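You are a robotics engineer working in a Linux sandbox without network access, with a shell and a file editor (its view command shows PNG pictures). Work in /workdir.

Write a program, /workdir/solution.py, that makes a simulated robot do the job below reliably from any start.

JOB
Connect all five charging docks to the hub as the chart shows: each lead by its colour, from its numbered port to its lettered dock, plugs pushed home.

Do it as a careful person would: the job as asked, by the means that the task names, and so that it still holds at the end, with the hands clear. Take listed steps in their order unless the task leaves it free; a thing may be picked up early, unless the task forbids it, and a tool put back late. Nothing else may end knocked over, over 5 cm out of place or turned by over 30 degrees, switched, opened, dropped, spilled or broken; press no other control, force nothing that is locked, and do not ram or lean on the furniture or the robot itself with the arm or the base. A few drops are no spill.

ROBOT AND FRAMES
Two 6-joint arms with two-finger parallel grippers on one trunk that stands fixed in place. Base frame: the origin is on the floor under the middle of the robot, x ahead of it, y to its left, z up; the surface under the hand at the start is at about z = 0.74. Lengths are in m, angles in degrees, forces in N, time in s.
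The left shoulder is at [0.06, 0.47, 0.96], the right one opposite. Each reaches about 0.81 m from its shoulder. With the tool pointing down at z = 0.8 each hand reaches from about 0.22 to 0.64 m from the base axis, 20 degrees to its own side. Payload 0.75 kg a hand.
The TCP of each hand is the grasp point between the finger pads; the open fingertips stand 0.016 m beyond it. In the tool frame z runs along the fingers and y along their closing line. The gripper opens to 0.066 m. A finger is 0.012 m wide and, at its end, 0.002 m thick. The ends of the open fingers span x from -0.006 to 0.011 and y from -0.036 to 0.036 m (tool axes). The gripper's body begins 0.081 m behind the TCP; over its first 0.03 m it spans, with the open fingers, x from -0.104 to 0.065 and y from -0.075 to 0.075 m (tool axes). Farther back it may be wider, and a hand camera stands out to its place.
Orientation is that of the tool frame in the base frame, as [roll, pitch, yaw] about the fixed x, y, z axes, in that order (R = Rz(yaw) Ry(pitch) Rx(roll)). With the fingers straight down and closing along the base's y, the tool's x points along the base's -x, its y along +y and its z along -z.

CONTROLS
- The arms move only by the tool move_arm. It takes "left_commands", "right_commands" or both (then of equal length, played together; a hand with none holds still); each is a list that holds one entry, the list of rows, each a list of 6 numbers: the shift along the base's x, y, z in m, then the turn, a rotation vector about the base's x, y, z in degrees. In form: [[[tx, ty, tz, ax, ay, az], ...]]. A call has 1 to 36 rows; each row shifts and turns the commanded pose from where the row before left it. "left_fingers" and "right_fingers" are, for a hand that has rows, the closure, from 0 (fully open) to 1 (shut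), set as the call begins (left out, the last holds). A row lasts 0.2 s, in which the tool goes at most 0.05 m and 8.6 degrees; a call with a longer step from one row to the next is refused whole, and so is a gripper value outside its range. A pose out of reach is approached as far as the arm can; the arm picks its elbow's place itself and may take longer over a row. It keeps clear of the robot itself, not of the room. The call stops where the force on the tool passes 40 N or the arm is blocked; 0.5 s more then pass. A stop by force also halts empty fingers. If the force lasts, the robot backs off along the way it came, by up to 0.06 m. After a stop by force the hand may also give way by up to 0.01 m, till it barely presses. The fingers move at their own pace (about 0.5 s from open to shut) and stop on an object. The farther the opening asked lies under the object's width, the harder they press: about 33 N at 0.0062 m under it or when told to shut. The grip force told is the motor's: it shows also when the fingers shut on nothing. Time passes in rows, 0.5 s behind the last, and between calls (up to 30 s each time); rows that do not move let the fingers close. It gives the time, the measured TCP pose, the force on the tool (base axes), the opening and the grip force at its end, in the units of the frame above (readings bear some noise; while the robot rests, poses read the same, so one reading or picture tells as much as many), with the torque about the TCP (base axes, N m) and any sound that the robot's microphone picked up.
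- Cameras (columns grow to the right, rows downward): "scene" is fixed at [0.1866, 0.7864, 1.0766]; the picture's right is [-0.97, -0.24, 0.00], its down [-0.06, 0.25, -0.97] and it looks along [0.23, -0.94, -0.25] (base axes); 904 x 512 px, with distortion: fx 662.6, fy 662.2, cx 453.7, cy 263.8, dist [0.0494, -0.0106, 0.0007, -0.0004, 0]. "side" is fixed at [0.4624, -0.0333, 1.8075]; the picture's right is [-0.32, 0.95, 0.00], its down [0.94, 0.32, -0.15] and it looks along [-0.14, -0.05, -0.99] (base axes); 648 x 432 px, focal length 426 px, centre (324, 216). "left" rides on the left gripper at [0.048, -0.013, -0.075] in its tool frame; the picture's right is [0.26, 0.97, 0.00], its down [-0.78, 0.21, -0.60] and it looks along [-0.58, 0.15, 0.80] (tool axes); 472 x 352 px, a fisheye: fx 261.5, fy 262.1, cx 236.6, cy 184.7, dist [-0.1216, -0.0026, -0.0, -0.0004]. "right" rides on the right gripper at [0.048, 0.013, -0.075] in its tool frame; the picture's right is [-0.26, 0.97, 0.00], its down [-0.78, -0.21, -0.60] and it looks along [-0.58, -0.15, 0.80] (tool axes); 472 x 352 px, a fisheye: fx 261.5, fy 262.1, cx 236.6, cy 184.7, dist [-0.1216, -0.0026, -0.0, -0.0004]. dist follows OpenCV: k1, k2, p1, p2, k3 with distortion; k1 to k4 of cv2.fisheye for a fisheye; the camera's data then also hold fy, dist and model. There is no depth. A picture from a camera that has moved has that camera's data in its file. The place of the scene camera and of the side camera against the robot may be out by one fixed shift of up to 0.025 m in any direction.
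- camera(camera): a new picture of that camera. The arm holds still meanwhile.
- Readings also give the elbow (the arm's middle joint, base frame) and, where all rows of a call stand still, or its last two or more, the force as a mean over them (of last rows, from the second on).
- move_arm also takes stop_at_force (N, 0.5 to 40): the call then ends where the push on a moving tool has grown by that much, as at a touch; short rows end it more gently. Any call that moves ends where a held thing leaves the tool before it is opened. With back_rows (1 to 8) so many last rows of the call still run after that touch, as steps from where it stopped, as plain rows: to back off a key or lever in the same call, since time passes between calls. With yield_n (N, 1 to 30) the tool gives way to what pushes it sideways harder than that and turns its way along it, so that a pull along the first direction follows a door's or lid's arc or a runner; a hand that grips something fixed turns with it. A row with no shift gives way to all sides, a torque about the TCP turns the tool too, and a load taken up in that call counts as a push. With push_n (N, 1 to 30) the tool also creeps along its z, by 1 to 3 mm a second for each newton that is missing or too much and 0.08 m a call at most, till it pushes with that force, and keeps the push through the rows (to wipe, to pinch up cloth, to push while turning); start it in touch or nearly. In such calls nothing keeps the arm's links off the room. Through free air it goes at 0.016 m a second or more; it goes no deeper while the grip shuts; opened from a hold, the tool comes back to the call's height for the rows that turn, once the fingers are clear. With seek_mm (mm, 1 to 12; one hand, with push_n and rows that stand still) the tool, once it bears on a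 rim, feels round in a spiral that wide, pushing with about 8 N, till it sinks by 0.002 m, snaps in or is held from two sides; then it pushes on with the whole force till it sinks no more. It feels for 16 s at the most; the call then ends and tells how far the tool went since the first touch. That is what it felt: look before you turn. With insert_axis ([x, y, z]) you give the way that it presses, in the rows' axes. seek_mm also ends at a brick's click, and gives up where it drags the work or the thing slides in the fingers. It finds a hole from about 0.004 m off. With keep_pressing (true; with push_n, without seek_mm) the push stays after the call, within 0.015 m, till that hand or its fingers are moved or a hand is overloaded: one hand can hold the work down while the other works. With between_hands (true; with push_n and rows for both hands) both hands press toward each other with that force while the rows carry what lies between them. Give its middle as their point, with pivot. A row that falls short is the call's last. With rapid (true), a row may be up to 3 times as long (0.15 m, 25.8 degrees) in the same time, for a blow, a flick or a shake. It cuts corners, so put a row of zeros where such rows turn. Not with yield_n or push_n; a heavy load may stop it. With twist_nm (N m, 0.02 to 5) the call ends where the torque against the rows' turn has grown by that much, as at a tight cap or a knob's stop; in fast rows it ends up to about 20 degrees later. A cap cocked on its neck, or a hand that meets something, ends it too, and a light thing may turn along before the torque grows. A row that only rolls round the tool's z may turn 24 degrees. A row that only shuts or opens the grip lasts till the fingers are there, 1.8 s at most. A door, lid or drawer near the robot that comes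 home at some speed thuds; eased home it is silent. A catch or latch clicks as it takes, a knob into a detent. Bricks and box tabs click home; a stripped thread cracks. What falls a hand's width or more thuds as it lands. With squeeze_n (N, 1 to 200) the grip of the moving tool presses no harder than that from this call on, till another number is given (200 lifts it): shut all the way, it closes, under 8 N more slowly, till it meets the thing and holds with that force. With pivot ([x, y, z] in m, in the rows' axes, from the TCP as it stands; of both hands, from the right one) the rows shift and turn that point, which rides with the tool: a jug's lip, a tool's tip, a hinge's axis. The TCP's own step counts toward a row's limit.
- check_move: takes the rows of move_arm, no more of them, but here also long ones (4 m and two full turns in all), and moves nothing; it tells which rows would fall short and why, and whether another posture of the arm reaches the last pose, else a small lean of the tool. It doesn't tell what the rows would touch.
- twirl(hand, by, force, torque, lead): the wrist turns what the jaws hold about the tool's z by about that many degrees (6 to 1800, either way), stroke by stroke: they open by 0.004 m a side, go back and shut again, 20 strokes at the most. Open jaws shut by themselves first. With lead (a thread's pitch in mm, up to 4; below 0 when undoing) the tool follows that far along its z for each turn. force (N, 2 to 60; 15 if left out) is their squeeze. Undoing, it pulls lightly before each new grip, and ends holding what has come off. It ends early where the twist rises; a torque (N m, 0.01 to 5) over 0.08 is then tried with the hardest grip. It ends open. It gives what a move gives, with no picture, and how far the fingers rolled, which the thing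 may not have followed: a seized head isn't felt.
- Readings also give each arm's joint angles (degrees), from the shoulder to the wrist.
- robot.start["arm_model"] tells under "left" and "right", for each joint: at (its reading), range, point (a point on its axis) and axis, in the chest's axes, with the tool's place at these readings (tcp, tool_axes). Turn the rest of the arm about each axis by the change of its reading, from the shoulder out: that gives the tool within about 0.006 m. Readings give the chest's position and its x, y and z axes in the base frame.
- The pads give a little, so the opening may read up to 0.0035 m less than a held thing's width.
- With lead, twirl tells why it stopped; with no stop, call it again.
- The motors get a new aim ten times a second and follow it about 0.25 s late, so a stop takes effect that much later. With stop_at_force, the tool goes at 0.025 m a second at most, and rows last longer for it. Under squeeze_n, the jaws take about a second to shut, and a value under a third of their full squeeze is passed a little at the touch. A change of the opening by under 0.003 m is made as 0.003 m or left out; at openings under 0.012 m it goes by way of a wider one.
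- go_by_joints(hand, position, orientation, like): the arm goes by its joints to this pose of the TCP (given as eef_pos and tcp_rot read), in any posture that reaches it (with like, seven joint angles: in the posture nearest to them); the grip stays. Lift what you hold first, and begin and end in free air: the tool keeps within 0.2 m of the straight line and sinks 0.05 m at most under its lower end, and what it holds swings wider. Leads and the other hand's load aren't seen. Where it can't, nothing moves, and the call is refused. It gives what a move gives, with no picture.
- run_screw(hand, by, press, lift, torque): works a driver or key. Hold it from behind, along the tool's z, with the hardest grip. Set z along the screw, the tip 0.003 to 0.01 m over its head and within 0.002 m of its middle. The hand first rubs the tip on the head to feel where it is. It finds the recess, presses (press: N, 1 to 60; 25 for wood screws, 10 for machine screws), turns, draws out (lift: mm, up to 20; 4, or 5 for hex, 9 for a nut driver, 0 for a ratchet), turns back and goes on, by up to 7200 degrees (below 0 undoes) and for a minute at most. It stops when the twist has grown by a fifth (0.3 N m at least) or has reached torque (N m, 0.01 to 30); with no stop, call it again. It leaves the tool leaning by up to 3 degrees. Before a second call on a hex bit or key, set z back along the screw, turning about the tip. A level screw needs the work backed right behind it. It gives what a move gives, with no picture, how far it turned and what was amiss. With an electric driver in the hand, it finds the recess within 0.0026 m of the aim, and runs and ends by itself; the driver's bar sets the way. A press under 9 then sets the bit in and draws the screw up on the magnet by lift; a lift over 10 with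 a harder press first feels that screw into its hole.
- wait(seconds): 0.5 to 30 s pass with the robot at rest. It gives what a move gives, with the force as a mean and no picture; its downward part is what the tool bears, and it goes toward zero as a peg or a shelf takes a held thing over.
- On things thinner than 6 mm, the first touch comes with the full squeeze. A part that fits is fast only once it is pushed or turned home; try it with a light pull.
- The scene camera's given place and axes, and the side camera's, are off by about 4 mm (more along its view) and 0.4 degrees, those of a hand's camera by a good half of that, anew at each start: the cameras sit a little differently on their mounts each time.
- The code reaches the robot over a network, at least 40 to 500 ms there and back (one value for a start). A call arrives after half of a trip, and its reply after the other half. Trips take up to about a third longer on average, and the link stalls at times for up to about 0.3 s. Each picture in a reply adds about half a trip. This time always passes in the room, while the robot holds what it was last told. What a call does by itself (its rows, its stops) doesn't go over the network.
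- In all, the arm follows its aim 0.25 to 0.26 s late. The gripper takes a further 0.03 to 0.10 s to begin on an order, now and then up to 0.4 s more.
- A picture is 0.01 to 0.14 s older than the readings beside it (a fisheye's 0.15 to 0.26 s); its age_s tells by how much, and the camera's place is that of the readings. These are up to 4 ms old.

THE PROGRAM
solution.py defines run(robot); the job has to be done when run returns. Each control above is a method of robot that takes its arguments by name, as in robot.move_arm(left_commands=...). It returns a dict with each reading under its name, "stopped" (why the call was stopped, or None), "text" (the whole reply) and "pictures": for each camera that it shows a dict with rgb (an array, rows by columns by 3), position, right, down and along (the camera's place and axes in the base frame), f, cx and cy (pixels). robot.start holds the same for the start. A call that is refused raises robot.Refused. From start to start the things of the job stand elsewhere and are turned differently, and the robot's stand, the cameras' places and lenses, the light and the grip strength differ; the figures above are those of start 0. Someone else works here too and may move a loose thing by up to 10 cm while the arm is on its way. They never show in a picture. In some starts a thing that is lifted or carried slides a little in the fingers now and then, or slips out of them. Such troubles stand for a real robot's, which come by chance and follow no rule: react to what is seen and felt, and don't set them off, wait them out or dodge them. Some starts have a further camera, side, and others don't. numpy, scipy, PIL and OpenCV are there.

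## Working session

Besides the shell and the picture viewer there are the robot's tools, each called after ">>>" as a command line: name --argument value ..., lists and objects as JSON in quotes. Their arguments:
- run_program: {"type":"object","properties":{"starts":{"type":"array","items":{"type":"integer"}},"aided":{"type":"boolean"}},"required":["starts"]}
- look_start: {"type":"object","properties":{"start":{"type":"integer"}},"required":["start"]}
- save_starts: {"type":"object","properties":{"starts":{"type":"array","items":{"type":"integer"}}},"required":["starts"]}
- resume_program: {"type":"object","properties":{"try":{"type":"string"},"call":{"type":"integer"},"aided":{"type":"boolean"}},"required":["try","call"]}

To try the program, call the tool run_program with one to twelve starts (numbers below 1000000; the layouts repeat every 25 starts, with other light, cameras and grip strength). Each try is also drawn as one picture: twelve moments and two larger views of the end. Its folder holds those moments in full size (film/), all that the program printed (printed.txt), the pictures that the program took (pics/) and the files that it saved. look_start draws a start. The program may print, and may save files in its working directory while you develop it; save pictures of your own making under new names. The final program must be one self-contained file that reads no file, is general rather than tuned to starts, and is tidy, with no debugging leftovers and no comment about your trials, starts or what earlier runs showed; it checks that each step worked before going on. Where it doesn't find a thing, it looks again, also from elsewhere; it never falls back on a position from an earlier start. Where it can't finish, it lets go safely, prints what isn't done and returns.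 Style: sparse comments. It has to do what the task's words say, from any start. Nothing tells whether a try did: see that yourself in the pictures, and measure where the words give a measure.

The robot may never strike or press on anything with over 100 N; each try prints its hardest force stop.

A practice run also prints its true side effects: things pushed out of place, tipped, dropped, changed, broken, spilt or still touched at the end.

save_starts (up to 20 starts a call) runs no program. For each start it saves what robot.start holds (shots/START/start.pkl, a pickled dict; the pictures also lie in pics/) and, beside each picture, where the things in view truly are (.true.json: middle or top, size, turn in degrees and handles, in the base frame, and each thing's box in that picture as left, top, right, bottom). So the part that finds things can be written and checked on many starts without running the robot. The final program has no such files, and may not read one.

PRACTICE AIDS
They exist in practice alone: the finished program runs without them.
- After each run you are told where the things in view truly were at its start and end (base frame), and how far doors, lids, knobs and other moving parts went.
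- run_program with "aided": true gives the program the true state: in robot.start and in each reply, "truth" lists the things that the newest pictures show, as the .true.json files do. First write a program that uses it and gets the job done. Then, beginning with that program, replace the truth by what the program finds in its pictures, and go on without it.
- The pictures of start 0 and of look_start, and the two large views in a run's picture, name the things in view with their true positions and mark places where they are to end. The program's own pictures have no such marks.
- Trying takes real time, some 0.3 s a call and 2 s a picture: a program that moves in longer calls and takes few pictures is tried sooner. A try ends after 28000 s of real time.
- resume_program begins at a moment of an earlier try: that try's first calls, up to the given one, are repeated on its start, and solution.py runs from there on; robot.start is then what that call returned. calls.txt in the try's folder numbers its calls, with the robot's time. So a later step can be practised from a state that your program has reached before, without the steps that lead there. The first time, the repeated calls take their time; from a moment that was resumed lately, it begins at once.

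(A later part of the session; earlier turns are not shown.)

```bash
cd /workdir; ls; wc -l src/*; cat src/a_base.py src/b_arm.py
```

```text
a1.py
a2.py
b1.py
b2.py
cam.py
e1.py
e2.py
e3.py
exp_base.py
f1.py
f2.py
kin.py
lib.py
m1.py
m2.py
pics
poses004.pkl
poses004b.pkl
probe_base.py
runs
shots
solution.py
src
start0
t1.py
t2.py
t3.py
t4.py
t5.py
trk0.py
v
views011.pkl
  127 src/a_base.py
  114 src/b_arm.py
  173 src/c_view.py
  239 src/d_bench.py
  169 src/e_plugs.py
   87 src/f_read.py
  909 total
"""Connects the five charging docks to the hub as the chart shows, guided by the two hand cameras."""
import cv2
import numpy as np
from scipy.ndimage import gaussian_filter1d
from scipy.optimize import linear_sum_assignment
from scipy.spatial.transform import Rotation

MM = 0.001
DEG = np.pi / 180
TABLE = 0.74
X, Y, Z = np.eye(3)


class Trouble(Exception):
    """A step did not work out."""


# ---------------------------------------------------------------- geometry

def rot(vector):
    return cv2.Rodrigues(np.array(vector, float))[0]


def rotvec(matrix):
    return Rotation.from_matrix(matrix).as_rotvec()


def frame(place=(0, 0, 0), turn=np.eye(3)):
    pose = np.eye(4)
    pose[:3, :3], pose[:3, 3] = turn, place
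    return pose


def from_axes(place, axes):
    u, _, vt = np.linalg.svd(np.transpose(axes))
    return frame(place, u @ vt)


def inverse(pose):
    return frame(-pose[:3, 3] @ pose[:3, :3], pose[:3, :3].T)


def transform(pose, points):
    return np.asarray(points) @ pose[:3, :3].T + pose[:3, 3]


def shifted(pose, by):
    return frame(pose[:3, 3] + by, pose[:3, :3])


def twist(start, end):
    return np.r_[end[:3, 3] - start[:3, 3], rotvec(end[:3, :3] @ start[:3, :3].T)]


def twisted(pose, by):
    return frame(pose[:3, 3] + by[:3], rot(by[3:]) @ pose[:3, :3])


def heading(pose):
    return np.arctan2(pose[1, 0], pose[0, 0])


def tool_pose(place, yaw=0.0, pitch=0.0):
    """Fingers down, leaning ahead by pitch, with the camera behind them."""
    return frame(place, rot(yaw * Z) @ rot(-pitch * Y) @ np.diag([-1.0, 1.0, -1.0]))


def unit(vectors):
    return vectors / (np.linalg.norm(vectors, axis=-1, keepdims=True) + 1e-12)


def ramp(value, low, high):
    return np.clip((value - low) / (high - low), 0, 1)


class Chain:
    """Kinematics of one arm."""
    JOINTS = [0, 1, 3, 4, 5, 6]
    REACH = 0.588

    def __init__(self, start, side):
        model = start["arm_model"][side]
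        chest = from_axes(start["chest position"], start["chest axes"])
        self.zero = np.radians(model["at"])[self.JOINTS]
        self.limits = np.radians(model["range"])[self.JOINTS]
        self.points = transform(chest, np.array(model["point"])[self.JOINTS])
        self.axes = unit(np.array(model["axis"])[self.JOINTS]) @ chest[:3, :3].T
        self.tool = chest @ from_axes(model["tcp"], model["tool_axes"])
        self.wrist = transform(inverse(self.tool), self.points[4])

    def forward(self, q):
        """The tool's pose and its Jacobian."""
        turn, shift, axes, points = np.eye(3), np.zeros(3), [], []
        for axis, point, angle in zip(self.axes, self.points, q - self.zero):
            axes.append(turn @ axis)
            points.append(turn @ point + shift)
            turn = turn @ rot(axis * angle)
            shift = points[-1] - turn @ point
        pose = frame(shift, turn) @ self.tool
        return pose, np.vstack([np.cross(axes, pose[:3, 3] - points).T, np.transpose(axes)])

    def solve(self, pose, q):
        q = np.array(q)
        for _ in range(40):
            now, jacobian = self.forward(q)
            error = twist(now, pose)
            if np.abs(error).max() < 1e-6:
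                break
            step = np.linalg.solve(jacobian.T @ jacobian + 1e-6 * np.eye(6), jacobian.T @ error)
            q += step * min(1, 0.5 / np.abs(step).max())
        if q[4] < 0:
            q[3:] = q[3] + np.pi, -q[4], q[5] + np.pi
        return (q + np.pi) % (2 * np.pi) - np.pi

    def stretch(self, pose):
        return np.linalg.norm(transform(pose, self.wrist) - self.points[1])

    def leeway(self, pose, q):
        """How far the posture is from full stretch, joint limits and a straight wrist; below 0 is unusable."""
        stretch = (self.REACH - self.stretch(pose)) / 0.03
        if stretch < 0:
            return stretch
        q = self.solve(pose, q)
        if np.abs(twist(self.forward(q)[0], pose)).max() > 1e-4:
            return -1.0
        limit = np.minimum(q - self.limits[:, 0], self.limits[:, 1] - q).min()
        return min(stretch, (limit - 6 * DEG) / (15 * DEG), (q[4] - 12 * DEG) / (15 * DEG))


# ---------------------------------------------------------------- arm

class Arm:
    """Drives one soft arm to poses as its motors read them, making up for friction and sag."""
    PLAY = np.radians([0.28, 0.68, 0.42, 0.14, 0.07, 0.26])
    STIFFNESS = np.array([1.25, 3.5, 3.5, 1.2, 4.0, 1.0]) / DEG
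    SCATTER = np.radians([0.1, 0.17, 0.22, 0.3, 0.25, 0.35])
    OPEN = 0.066

    def __init__(self, robot, side):
        self.robot, self.side = robot, side
        self.sign = 1 if side == "left" else -1
        self.chain = Chain(robot.start, side)
        self.sense(robot.start)
        self.aim = self.q.copy()
        self.droop = np.r_[0, 0, 8 * MM, np.radians([0, -0.5, 0, -0.95, -0.3, 0])]
        self.droop_cov = np.diag(np.r_[np.full(3, 3 * MM), np.radians([1, 1, 0.5, 0.3, 0.3, 0.2])] ** 2)
        self.rest = self.chain.solve(tool_pose((0.35, 0.25 * self.sign, 0.95), 0, 15 * DEG), self.q)

    def sense(self, reply):
        def reading(name):
            return reply[f"{self.side}_{name}"]
        turn = Rotation.from_euler("xyz", reading("tcp_rot"), degrees=True).as_matrix()
        self.pose = frame(reading("eef_pos"), turn)
        self.q = self.chain.solve(self.pose, np.radians(reading("joint angles"))[Chain.JOINTS])
        self.width, self.force = reading("width"), np.array(reading("wrist_force"))
        self.stopped = reply.get("stopped")
        self.snapped = any("heard" in line and "snap" in line for line in reply.get("text", "").splitlines())

    def droop_terms(self, q):
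        """Joint offsets from the aim, per unit of a fixed pose offset and of gravity's sag."""
        pose, jacobian = self.chain.forward(q)
        terms = np.zeros((6, 9))
        terms[:, :6] = np.linalg.solve(jacobian.T @ jacobian + 1e-5 * np.eye(6), jacobian.T)
        terms[:, 3:6] = terms[:, 3:6] @ pose[:3, :3]
        terms[[1, 2, 4], [6, 7, 8]] = jacobian[2, [1, 2, 4]] / [0.4, 0.4, 0.1]
        return terms

    def aim_for(self, q, way, push=np.zeros(3)):
        """The aim that leaves the joints at q when they come along way, pressing with the force push."""
        load = self.chain.forward(q)[1][:3].T @ push / self.STIFFNESS
        return q - self.droop_terms(q) @ self.droop + np.clip(way / (0.1 * DEG), -1, 1) * self.PLAY + load

    def send(self, aims, opening=None, still=0, **options):
        rows, last = [], self.chain.forward(self.aim)[0]
        for aim in aims:
            pose = self.chain.forward(aim)[0]
            step = twist(last, pose)
            count = int(max(np.linalg.norm(step[:3]) / 0.048, np.linalg.norm(step[3:]) / (8.3 * DEG))) + 1
            rows += [np.r_[step[:3], step[3:] / DEG] / count] * count
            last = pose
        rows = np.array(rows + [np.zeros(6)] * still)
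        if opening is not None:
            options[f"{self.side}_fingers"] = float(1 - opening / self.OPEN)
        for part in np.array_split(rows, -(-len(rows) // 36)):
            reply = self.robot.move_arm(**{f"{self.side}_commands": [part.tolist()]}, **options)
            self.sense(reply)
            if self.stopped or "commanded pose is now" in reply["text"]:
                self.stopped = self.stopped or "out of reach"
                self.aim = self.q.copy()
                self.droop[:6] = 0
                self.droop_cov[:6, :6] += np.diag(np.r_[np.full(3, 2 * MM), np.full(3, 0.5 * DEG)] ** 2)
                return
        if aims:
            self.aim = aims[-1]

    def learn(self, way):
        moved = np.abs(way) > 0.1 * DEG
        terms = self.droop_terms(self.q)[moved]
        error = (self.q - self.aim + np.sign(way) * self.PLAY)[moved] - terms @ self.droop
        self.droop_cov += np.diag(np.r_[np.full(3, 0.25 * MM), np.full(3, 0.05 * DEG), np.zeros(3)] ** 2)
        spread = terms @ self.droop_cov @ terms.T + np.diag(self.SCATTER[moved] ** 2)
        if error @ np.linalg.solve(spread, error) < 60:
            gain = self.droop_cov @ terms.T @ np.linalg.inv(spread)
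            self.droop = self.droop + gain @ error
            self.droop_cov = self.droop_cov - gain @ terms @ self.droop_cov

    def move(self, *poses, step=0.035, opening=None, still=0, free=True):
        """Goes through the poses in straight lines, slowing toward the last."""
        path, last = [self.q], self.pose
        for pose in poses:
            if self.chain.stretch(pose) > Chain.REACH + 0.008:
                raise Trouble("a pose is out of reach")
            change = twist(last, pose)
            rows = max(np.linalg.norm(change[:3]) / step, np.linalg.norm(change[3:]) / (6.5 * DEG))
            easing = pose is poses[-1] and rows > 1.5
            count = int(rows * (1.5 if easing else 1)) + 1
            for t in np.arange(1, count + 1) / count:
                path.append(self.chain.solve(twisted(last, change * (t * t * (3 - 2 * t) if easing else t)), path[-1]))
            last = pose
        aims, way = [], np.zeros(6)
        for before, q in zip(path, path[1:]):
            way = q - before + np.clip(way, -0.1 * DEG, 0.1 * DEG) * (np.abs(q - before) < 0.1 * DEG)
            aims.append(self.aim_for(q, way))
        self.send(aims, opening, still)
        if self.stopped:
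            raise Trouble(f"the {self.side} arm was stopped: {self.stopped}")
        if free:
            self.learn(way if len(aims) > 1 else self.q - path[0])

    def press(self, pose, push):
        """Holds the pose and presses with the force push."""
        q = self.chain.solve(pose, self.q)
        way = np.linalg.lstsq(self.chain.forward(q)[1], np.r_[unit(push) * 2 * MM, 0, 0, 0], rcond=1e-3)[0]
        aim = self.aim_for(q, way, push)
        self.send([(self.aim + aim) / 2, aim], still=1)

    def grip(self, opening):
        self.send([], opening, still=1)

    def leeway(self, *poses):
        return min(self.chain.leeway(pose, self.rest) for pose in poses)
```

```bash
cd /workdir; cat src/c_view.py src/d_bench.py
```

```text
# ---------------------------------------------------------------- pictures

# One finger in the tool frame (mm), y counted from its pad.
TIP_NEAR, TIP_FAR, TIP_OUTER = np.array([[7.8, 0, 15.8], [-1.7, 0.1, 15.8], [7.8, 2.7, 15.8]])
NECK, HEEL = np.array([[18.4, 25.3, -36.7], [-25.7, 6.6, -51.6]])
FINGER = [
    [TIP_NEAR, TIP_FAR, TIP_OUTER, TIP_FAR + 2 * Y, NECK, HEEL, (18, 4.5, -36.7), (-27, 26, -51.6), (-27, 7, -57),
     (17, 26, -56.5)],
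    [(18 + 7.5 * np.cos(t), y, -46.5 + 10 * np.sin(t)) for t in np.radians([-90, -55, -20, 15, 50, 90]) for y in (6, 27)],
    [(x, y, z) for x in (-27, 17.5) for y in (7, 27) for z in (-55, -90)]]

EDGE = np.dtype([("point", float, 3), ("tangent", float, 3), ("bright", float, 3), ("faces", float, (2, 3)),
                 ("radius", float), ("line", bool), ("part", int)])


def straight_edge(start, end, count, bright, faces=0, radius=0, line=False):
    """Samples of a step toward the bright side, or of a thin light line."""
    edges = np.zeros(count, EDGE)
    span = np.subtract(end, start)
    edges["point"] = start + np.outer((np.arange(count) + 1) / (count + 1), span)
    edges["tangent"], edges["bright"], edges["faces"] = unit(span), bright, faces
    edges["radius"], edges["line"] = radius, line
    return edges


def sample(image, uv):
    uv = np.asarray(uv, np.float32)
    flat = uv.reshape(-1, 2)
    padded = np.resize(flat, (-(-len(flat) // 1024) + 1, 1024, 2)) if len(flat) else np.zeros((1, 1, 2), np.float32)
    values = cv2.remap(image, padded, None, cv2.INTER_LINEAR)
    return values.reshape(-1, *image.shape[2:])[:len(flat)].reshape(uv.shape[:-1] + image.shape[2:])


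def blur(image, sigma):
    return cv2.GaussianBlur(image, (0, 0), sigma)


def across(uv, normal, reach):
    """Pixel positions on short lines across edges, three side by side."""
    steps = np.arange(-reach - 4, reach + 4.01, 0.25)
    tangent = normal[:, ::-1] * [1, -1]
    lines = uv[:, None] + steps[:, None] * normal[:, None]
    return steps, lines + np.array([-0.8, 0, 0.8])[:, None, None, None] * tangent[:, None]


def peak(steps, response, reach):
    """Offset and height of the best nearby peak on each line."""
    steps, response = steps[16:-16], response[:, 16:-16]
    crest = (response[:, 1:-1] >= response[:, :-2]) & (response[:, 1:-1] >= response[:, 2:])
    best = (crest * (response * np.exp(-0.5 * (steps / reach) ** 2))[:, 1:-1]).argmax(1)
    rows = np.arange(len(best))
    before, top, after = (response[rows, best + k] for k in range(3))
    fine = np.clip(0.5 * (before - after) / (before - 2 * top + after - 1e-9), -1, 1)
    return steps[best + 1] + 0.25 * fine, np.maximum(top, 0) * crest[rows, best]


def robust(residual, scale):
    return 1 / (1 + (residual / scale) ** 2) ** 2


def picture_pose(picture):
    return from_axes(picture["position"], [picture["right"], picture["down"], picture["along"]])


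class View:
    """A fisheye picture and the pose of its camera."""
    FIELD = 62 * DEG

    def __init__(self, picture, pose):
        self.rgb, self.pose = picture["rgb"].astype(np.float32), pose
        self.focal, self.centre = np.array([picture["f"], picture["fy"]]), np.array([picture["cx"], picture["cy"]])
        self.distortion = np.r_[picture["dist"][3::-1], 1]
        self.grey = 16 * np.sqrt(self.rgb[..., 0])
        self.free = np.zeros(self.grey.shape, np.float32)
        rim = self.pixels(np.array([np.sin(self.FIELD), 0, np.cos(self.FIELD)]))[0] - self.centre[0]
        cv2.circle(self.free, self.centre.round().astype(int), int(rim), 1, -1)
        self.free[:3] = self.free[-3:] = self.free[:, :3] = self.free[:, -3:] = 0

    @property
    def eye(self):
        return self.pose[:3, 3]

    def pixels(self, local):
        radius = np.hypot(local[..., 0], local[..., 1]) + 1e-12
        angle = np.minimum(np.arctan2(radius, local[..., 2]), 1.45)
        return local[..., :2] * (angle * np.polyval(self.distortion, angle ** 2) / radius)[..., None] * self.focal + self.centre

    def project(self, points):
        return self.pixels((points - self.eye) @ self.pose[:3, :3])

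    def shows(self, points):
        return sample(self.free, self.project(points)) > 0.99

    def outline(self, corners):
        """The silhouette of a convex body, as a ring of its corners."""
        rays = unit(corners - self.eye)
        middle = unit(rays.mean(0))
        plane = np.linalg.svd(middle[None])[2][1:]
        flat = (rays / (rays @ middle)[:, None]) @ plane.T
        return corners[cv2.convexHull(flat.astype(np.float32), returnPoints=False)[:, 0]]

    def cover(self, bodies, margin=0):
        """The pixels that these convex bodies take up."""
        mask = np.zeros(self.grey.shape, np.uint8)
        for corners in bodies:
            ring = self.outline(corners)
            dense = ring[:, None] + np.linspace(0, 1, 10)[:, None] * (np.roll(ring, -1, 0) - ring)[:, None]
            if (unit(dense - self.eye) @ self.pose[:3, 2]).max() > np.cos(self.FIELD):
                cv2.fillPoly(mask, [(16 * self.project(dense.reshape(-1, 3))).astype(np.int32)], 1, shift=4)
        return cv2.dilate(mask, cv2.getStructuringElement(cv2.MORPH_ELLIPSE, (2 * margin + 1,) * 2)) > 0

    def normals(self, points, tangents, toward):
        uv = self.project(points)
        normal = unit(self.project(points + 1e-4 * tangents) - uv)[:, ::-1] * [1, -1]
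        side = ((self.project(points + 1e-4 * toward) - uv) * normal).sum(1)
        return uv, np.where(side[:, None] < 0, -normal, normal)

    def match(self, edges, reach):
        """Where the edges really are: pixel, normal and weight for each."""
        uv, normal = self.normals(edges["point"], edges["tangent"], edges["bright"])
        steps, lines = across(uv, normal, reach)
        profile = sample(self.grey, lines).mean(0)
        response = np.where(edges["line"][:, None], -16 * gaussian_filter1d(profile, 3, order=2),
                            4 * gaussian_filter1d(profile, 2.5, order=1))
        offset, height = peak(steps, response, reach)
        return uv + offset[:, None] * normal, normal, np.minimum(height / 4, 1) ** 2

    def misfit(self, points, target, normal):
        """Residuals along the normals in pixels, and their gradients by the points."""
        uv = self.project(points)
        gradient = np.stack([((self.project(points + 1e-5 * axis) - uv) * normal).sum(1) for axis in (X, Y, Z)], 1)
        return ((uv - target) * normal).sum(1), gradient / 1e-5

    def slopes(self, sigma):
        """Brightness gradients of capped length, spread over sigma pixels."""
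        smooth = blur(self.grey, 1.0)
        gradient = np.dstack([cv2.Sobel(smooth, cv2.CV_32F, 1, 0), cv2.Sobel(smooth, cv2.CV_32F, 0, 1)]) / 8
        return blur(gradient * (self.free / np.maximum(np.linalg.norm(gradient, axis=2), 4))[..., None], sigma)


def on_fingers(points, width):
    points = np.array(points) * MM + Y * width / 2
    return [points, points * [1, -1, 1]]


def fingers(tool, width):
    return [transform(tool, side) for hull in FINGER for side in on_fingers(hull, width)]


def fit_mount(picture, mount):
    """The camera's true pose on the hand, from the edges of the open fingers."""
    lines = [(TIP_OUTER, 0.25 * TIP_OUTER + 0.75 * NECK, 14, (1, 1, 0.5)),
             (TIP_FAR, 0.2 * TIP_FAR + 0.8 * HEEL, 20, (-1, -1, 0.2)), (TIP_NEAR, TIP_FAR, 3, (0, -1, 1))]
    edges = np.concatenate([straight_edge(*ends, count, np.multiply(bright, (1, sign, 1)))
                            for *line, count, bright in lines for ends, sign in zip(on_fingers(line, Arm.OPEN), (1, -1))])
    view, change = View(picture, mount), np.zeros(6)
    shifts = np.mgrid[-11:12, -11:12, -10:11:2].reshape(3, -1).T * MM
    normal = view.normals(edges["point"], edges["tangent"], edges["bright"])[1]
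    scores = (sample(view.slopes(2), view.project(edges["point"] - shifts[:, None])) * normal).sum((1, 2))
    change[:3] = shifts[scores.argmax()]
    view.pose = twisted(mount, change)
    prior = np.diag(np.r_[np.full(3, 4 * MM), np.full(3, 0.25 * DEG)] ** -2)
    for reach in (6, 4, 3, 2, 2):
        target, normal, weight = view.match(edges, reach)
        for _ in range(2):
            residual, gradient = view.misfit(edges["point"], target, normal)
            jacobian = np.c_[-gradient, np.cross(gradient, edges["point"] - view.eye)]
            weighted = jacobian.T * weight * robust(residual, 0.6 * reach) * 2
            change -= np.linalg.solve(weighted @ jacobian + prior, weighted @ residual + prior @ change)
            view.pose = twisted(mount, change)
    return view.pose


# ---------------------------------------------------------------- hub and docks

def box(low, high):
    return np.array([(x, y, z) for x in (low[0], high[0]) for y in (low[1], high[1]) for z in (low[2], high[2])])


def box_edges(low, high, polarity):
    edges, ends = [], np.array([low, high])
    for along in range(3):
        first, second = (along + 1) % 3, (along + 2) % 3
        for i, j in np.ndindex(2, 2):
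            line = ends.copy()
            line[:, first], line[:, second] = ends[i, first], ends[j, second]
            faces = np.eye(3)[[first, second]] * [[2 * i - 1], [2 * j - 1]]
            count = int((high[along] - low[along]) / (5 * MM))
            edges.append(straight_edge(*line, count, -polarity * faces.sum(0), faces))
    return edges


class Hub:
    """The hub's shape, from the foot of its front's middle."""
    LOW, HIGH = np.array([[0, -97, 0], [74, 97, 55]]) * MM
    SOCKETS = np.array([(0, 36 * k, 32.1) for k in (2, 1, 0, -1, -2)]) * MM
    BODIES = [box(LOW, HIGH)]
    LABELS, LABEL_PLACES = "12345", [((20.5, 0, 22.9), X, 26), ((0, 0, 14), Z, 13.2)]
    KIND = "flat"

    @classmethod
    def edges(cls):
        edges = box_edges(cls.LOW, cls.HIGH, -1)
        for socket in cls.SOCKETS:
            corners = socket + np.array([(0, 1, 1), (0, 1, -1), (0, -1, -1), (0, -1, 1)]) * (0, 6.9 * MM, 3.1 * MM)
            edges += [straight_edge(corners[k - 1], corners[k], 3 if k % 2 else 5, 0, -X, line=True) for k in range(4)]
        return np.concatenate(edges)


class Dock:
    """A dock's shape with its battery, from the foot of its front's middle."""
    LOW, HIGH = np.array([[0, -25.6, 0], [63.3, 25.6, 50.2]]) * MM
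    SOCKETS = np.array([(0, 0, 32.4)]) * MM
    BODIES = [box(LOW, HIGH), box((40, -7, 50), (54, 7, 100)) * MM]
    LABELS, LABEL_PLACES = "ABCDE", [((18.5, 0, 17.8), X, 23), ((0, 0, -21.1), Z, 14.6)]
    KIND = "round"

    @classmethod
    def edges(cls):
        edges = box_edges(cls.LOW, cls.HIGH, 1)
        for angle in np.arange(12) * 30 * DEG:
            outward = rot(angle * X) @ Y
            point, tangent = cls.SOCKETS[0] + 2.9 * MM * outward, np.cross(X, outward) * MM
            edges.append(straight_edge(point - tangent, point + tangent, 1, outward, -X))
        battery = np.array([(47, 0, 58), (47, 0, 98)]) * MM
        return np.concatenate(edges + [straight_edge(*battery, 5, side, 0, 7 * MM) for side in (Y, -Y)])


class Bench:
    """A Kalman filter over where the hub and docks stand and how each hand's true pose differs from its reading.

    For each arm it holds joint offsets, flex under gravity, a shift of the base and a part that changes with posture.
    """
    OFFSETS, FLEX, BASE, LOCAL = slice(0, 6), slice(6, 9), slice(9, 12), slice(12, 18)
    SPREAD = np.r_[np.radians([1.5, 1.5, 2, 3, 3, 3.5, 0.7, 0.7, 0.7]), np.full(3, 3 * MM),
                   np.radians([0.2, 0.25, 0.3, 0.5, 0.5, 0.5])]
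    SIZE = len(SPREAD)

    def __init__(self, arms):
        self.first = {arm: k * self.SIZE for k, arm in enumerate(arms)}
        self.state, self.cov = np.zeros(2 * self.SIZE), np.diag(np.tile(self.SPREAD, 2) ** 2)
        self.last_q = {arm: arm.q for arm in arms}
        self.parts, self.edges = [], np.zeros(0, EDGE)

    def places(self, state=None):
        flat = (self.state if state is None else state)[2 * self.SIZE:].reshape(-1, 2)
        return np.c_[flat, np.full(len(flat), TABLE)]

    def bodies(self):
        return [body + place for part, place in zip(self.parts, self.places()) for body in part.BODIES]

    def tool(self, arm, q, state=None):
        """The tool's true pose at the read joint angles, and its Jacobian by the arm's part of the state."""
        own = (self.state if state is None else state)[self.first[arm]:][:self.SIZE]
        flex = np.zeros((6, 3))
        flex[[1, 2, 4], [0, 1, 2]] = arm.chain.forward(q)[1][2, [1, 2, 4]] / [0.4, 0.4, 0.15]
        pose, jacobian = arm.chain.forward(q + own[self.OFFSETS] + flex @ own[self.FLEX] + own[self.LOCAL])
        return shifted(pose, own[self.BASE]), np.c_[jacobian, jacobian @ flex, np.eye(6, 3), jacobian]

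    def true(self, arm):
        return self.tool(arm, arm.q)[0]

    def reading_for(self, arm, pose):
        """What the arm reads when its tool truly has this pose."""
        q = arm.chain.solve(pose, arm.rest)
        for _ in range(3):
            reading = twisted(arm.chain.forward(q)[0], twist(self.tool(arm, q)[0], pose))
            q = arm.chain.solve(reading, q)
        return reading

    def camera(self, view, state):
        """Sets the view's pose; gives the Jacobian of that pose by the state."""
        tool, by_own = self.tool(view.arm, view.q, state)
        view.pose = tool @ view.mount
        jacobian = np.zeros((6, len(state)))
        by_own[:3] += np.cross(by_own[3:].T, view.eye - tool[:3, 3]).T
        jacobian[:, self.first[view.arm]:][:, :self.SIZE] = by_own
        return jacobian

    def advance(self, view):
        """Lets the posture-bound part of the error fade with the way that the arm has come."""
        kept = np.exp(-np.linalg.norm(view.q - self.last_q[view.arm]) / 1.2 - 0.015)
        self.last_q[view.arm] = view.q
        local = np.arange(self.SIZE)[self.LOCAL] + self.first[view.arm]
        self.state[local] *= kept
        self.cov[local] *= kept
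        self.cov[:, local] *= kept
        self.cov[local, local] += (1 - kept ** 2) * self.SPREAD[self.LOCAL] ** 2
        self.camera(view, self.state)

    def visible(self, view, edges, places):
        """The edges in sight, as they lie in the room."""
        edges = edges.copy()
        edges["point"] += places[edges["part"]]
        sight = unit(view.eye - edges["point"])
        sideways = unit(edges["bright"] - sight * (sight * edges["bright"]).sum(1, keepdims=True)) * [1, 1, 0]
        edges["point"] += edges["radius"][:, None] * unit(sideways)
        facing = (edges["faces"] @ sight[..., None])[..., 0]
        on_face = (edges["faces"][:, 0] == edges["faces"][:, 1]).all(1)
        seen = np.where(on_face, facing[:, 0] > 0.3, (facing.prod(1) < 0) & (facing.max(1) > 0.15))
        seen = (seen | (edges["radius"] > 0)) & view.shows(edges["point"])
        for part, place in zip(self.parts, places):
            hits = (np.array([part.LOW + MM, part.HIGH - MM])[:, None] + place - edges["point"]) / (sight + 1e-12)
            seen &= hits.min(0).max(1) > np.minimum(hits.max(0).min(1), np.where(hits.max(0).min(1) > 0, 9, -9))
        return edges[seen]

    def guesses(self, view, count, tries):
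        """States drawn from the filter's belief whose edges fall best on the picture's gradients."""
        by_state = self.camera(view, self.state)
        edges = self.visible(view, self.edges[~self.edges["line"]], self.places())
        if len(edges) < 6:
            return []
        edges = edges[::len(edges) // 150 + 1]
        normal = view.normals(edges["point"], edges["tangent"], edges["bright"])[1]
        root, random = np.linalg.cholesky(self.cov), np.random.default_rng(0)
        draws = 1.3 * random.standard_normal((tries, len(self.state)))
        for sigma, keep in ((4, 40), (2.5, 40), (1.5, 0)):
            changes = draws @ root.T
            twists, shifts = changes @ by_state.T, changes[:, 2 * self.SIZE:].reshape(len(draws), -1, 2)
            points = edges["point"] - view.eye - twists[:, None, :3]
            points[..., :2] += shifts[:, edges["part"]]
            uv = view.pixels(points @ (Rotation.from_rotvec(twists[:, 3:]).as_matrix() @ view.pose[:3, :3]))
            order = np.argsort(-(sample(view.slopes(sigma), uv) * normal).sum((1, 2)))
            if keep:
                jitter = min(0.6, sigma / np.sqrt(uv.var(0).mean()))
                draws = np.repeat(draws[order[:keep]], 25, 0)
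                draws += jitter * random.standard_normal(draws.shape) * (np.arange(len(draws)) % 25 > 0)[:, None]
        chosen = []
        for index in order:
            if len(chosen) < count and all(np.abs(uv[index] - uv[other]).mean() > 2.5 for other in chosen):
                chosen.append(index)
        return list(self.state + changes[chosen])

    def align(self, view, state, reaches):
        """Fits the state to the edges near it; gives its score, the state, its information and the edges' weights."""
        prior = np.linalg.inv(self.cov)
        for reach in reaches:
            self.camera(view, state)
            start = self.places(state)
            edges = self.visible(view, self.edges, start)
            if len(edges) < 6:
                return -np.inf, state, prior, edges, np.zeros(len(edges))
            target, normal, strength = view.match(edges, reach)
            for _ in range(3):
                by_state = self.camera(view, state)
                points = edges["point"] + (self.places(state) - start)[edges["part"]]
                residual, gradient = view.misfit(points, target, normal)
                jacobian = np.c_[-gradient, np.cross(gradient, points - view.eye)] @ by_state
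                for axis in range(2):
                    jacobian[np.arange(len(edges)), 2 * self.SIZE + 2 * edges["part"] + axis] = gradient[:, axis]
                weight = strength * robust(residual, 0.6 * reach)
                information = prior + (jacobian.T * weight) @ jacobian
                state = state - np.linalg.solve(information, jacobian.T @ (weight * residual) + prior @ (state - self.state))
        return weight.sum() - 0.5 * (state - self.state) @ prior @ (state - self.state), state, information, edges, weight

    def track(self, view, count=3, tries=1000, needed=0.3):
        """Corrects the filter and the view's pose by the picture, if enough of the newest part or of all fits."""
        starts = [self.state] + (self.guesses(view, count, tries) if count else [])
        fits = [self.align(view, state, (5, 3, 2, 1.5)) for state in starts]
        score, state, information, edges, weight = max(fits, key=lambda fit: fit[0])
        view.fit = score / max(len(edges), 1)
        if score > 8 and view.fit > needed:
            self.state, self.cov = state, np.linalg.inv((information + information.T) / 2)
            view.tracked = True
        self.camera(view, self.state)
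        return view.tracked

    def add(self, part, place, spread):
        edges = part.edges()
        edges["part"] = len(self.parts)
        self.parts, self.edges = self.parts + [part], np.concatenate([self.edges, edges])
        self.state, self.cov = np.r_[self.state, place[:2]], np.pad(self.cov, (0, 2))
        self.cov[-2:, -2:] = np.diag(np.square(spread))

    def find_hub(self, view):
        before = self.parts, self.edges, self.state, self.cov
        ahead = view.eye + 0.28 * unit(view.pose[:3, 2] * [1, 1, 0])
        self.add(Hub, ahead, (0.03, 0.08))
        if not self.track(view, 8, 12000, 0.45):
            self.parts, self.edges, self.state, self.cov = before

    def find_docks(self, view):
        """Looks along the hub's row for docks that are not known yet."""
        grid = np.mgrid[-0.03:0.031:0.005, -0.55:0.55:0.003, 0:1].reshape(3, -1).T + self.places()[0]
        edges = Dock.edges()
        points = grid[:, None] + edges["point"] + edges["radius"][:, None] * edges["bright"]
        facing = np.einsum("gei,eki->gek", view.eye - points, edges["faces"])
        uv, normal = view.normals(points.reshape(-1, 3), *(np.tile(edges[key], (len(grid), 1)) for key in ("tangent", "bright")))
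        agreement = (sample(view.slopes(1.5), uv) * normal).sum(1).reshape(len(grid), -1)
        frontal = np.abs(grid[:, 1] - view.eye[1]) < 0.8 * (grid[:, 0] - view.eye[0])
        scores = (agreement * (facing.prod(2) <= 0)).sum(1) * view.shows(grid + Dock.SOCKETS[0]) * frontal
        for _ in range(7):
            for part, place in zip(self.parts, self.places()):
                scores[np.abs(grid[:, 1] - place[1]) < part.HIGH[1] + 1.2 * Dock.HIGH[1]] = 0
            best = scores.argmax()
            if len(self.parts) > len(Dock.LABELS) or scores[best] < 4:
                return
            scores[np.abs(grid[:, 1] - grid[best, 1]) < 0.012] = 0
            before = self.parts, self.edges, self.state, self.cov
            self.add(Dock, grid[best], (0.008, 0.005))
            *_, state, information, seen, weight = self.align(view, self.state, (4, 3, 2, 1.5))
            own = seen["part"] == len(self.parts) - 1
            hole = own & (seen["faces"] == -X).all((1, 2))
            labels = label_scores(view, Dock, self.places(state)[-1] + Dock.SOCKETS[0])
            if own.sum() > 30 and weight[own].mean() > 0.35 and weight[hole].sum() > 5 and any(
                    fit.max() > 0.55 for fit, _ in labels):
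                self.state = np.r_[self.state[:-2], state[-2:]]
            else:
                self.parts, self.edges, self.state, self.cov = before
            self.camera(view, self.state)
```

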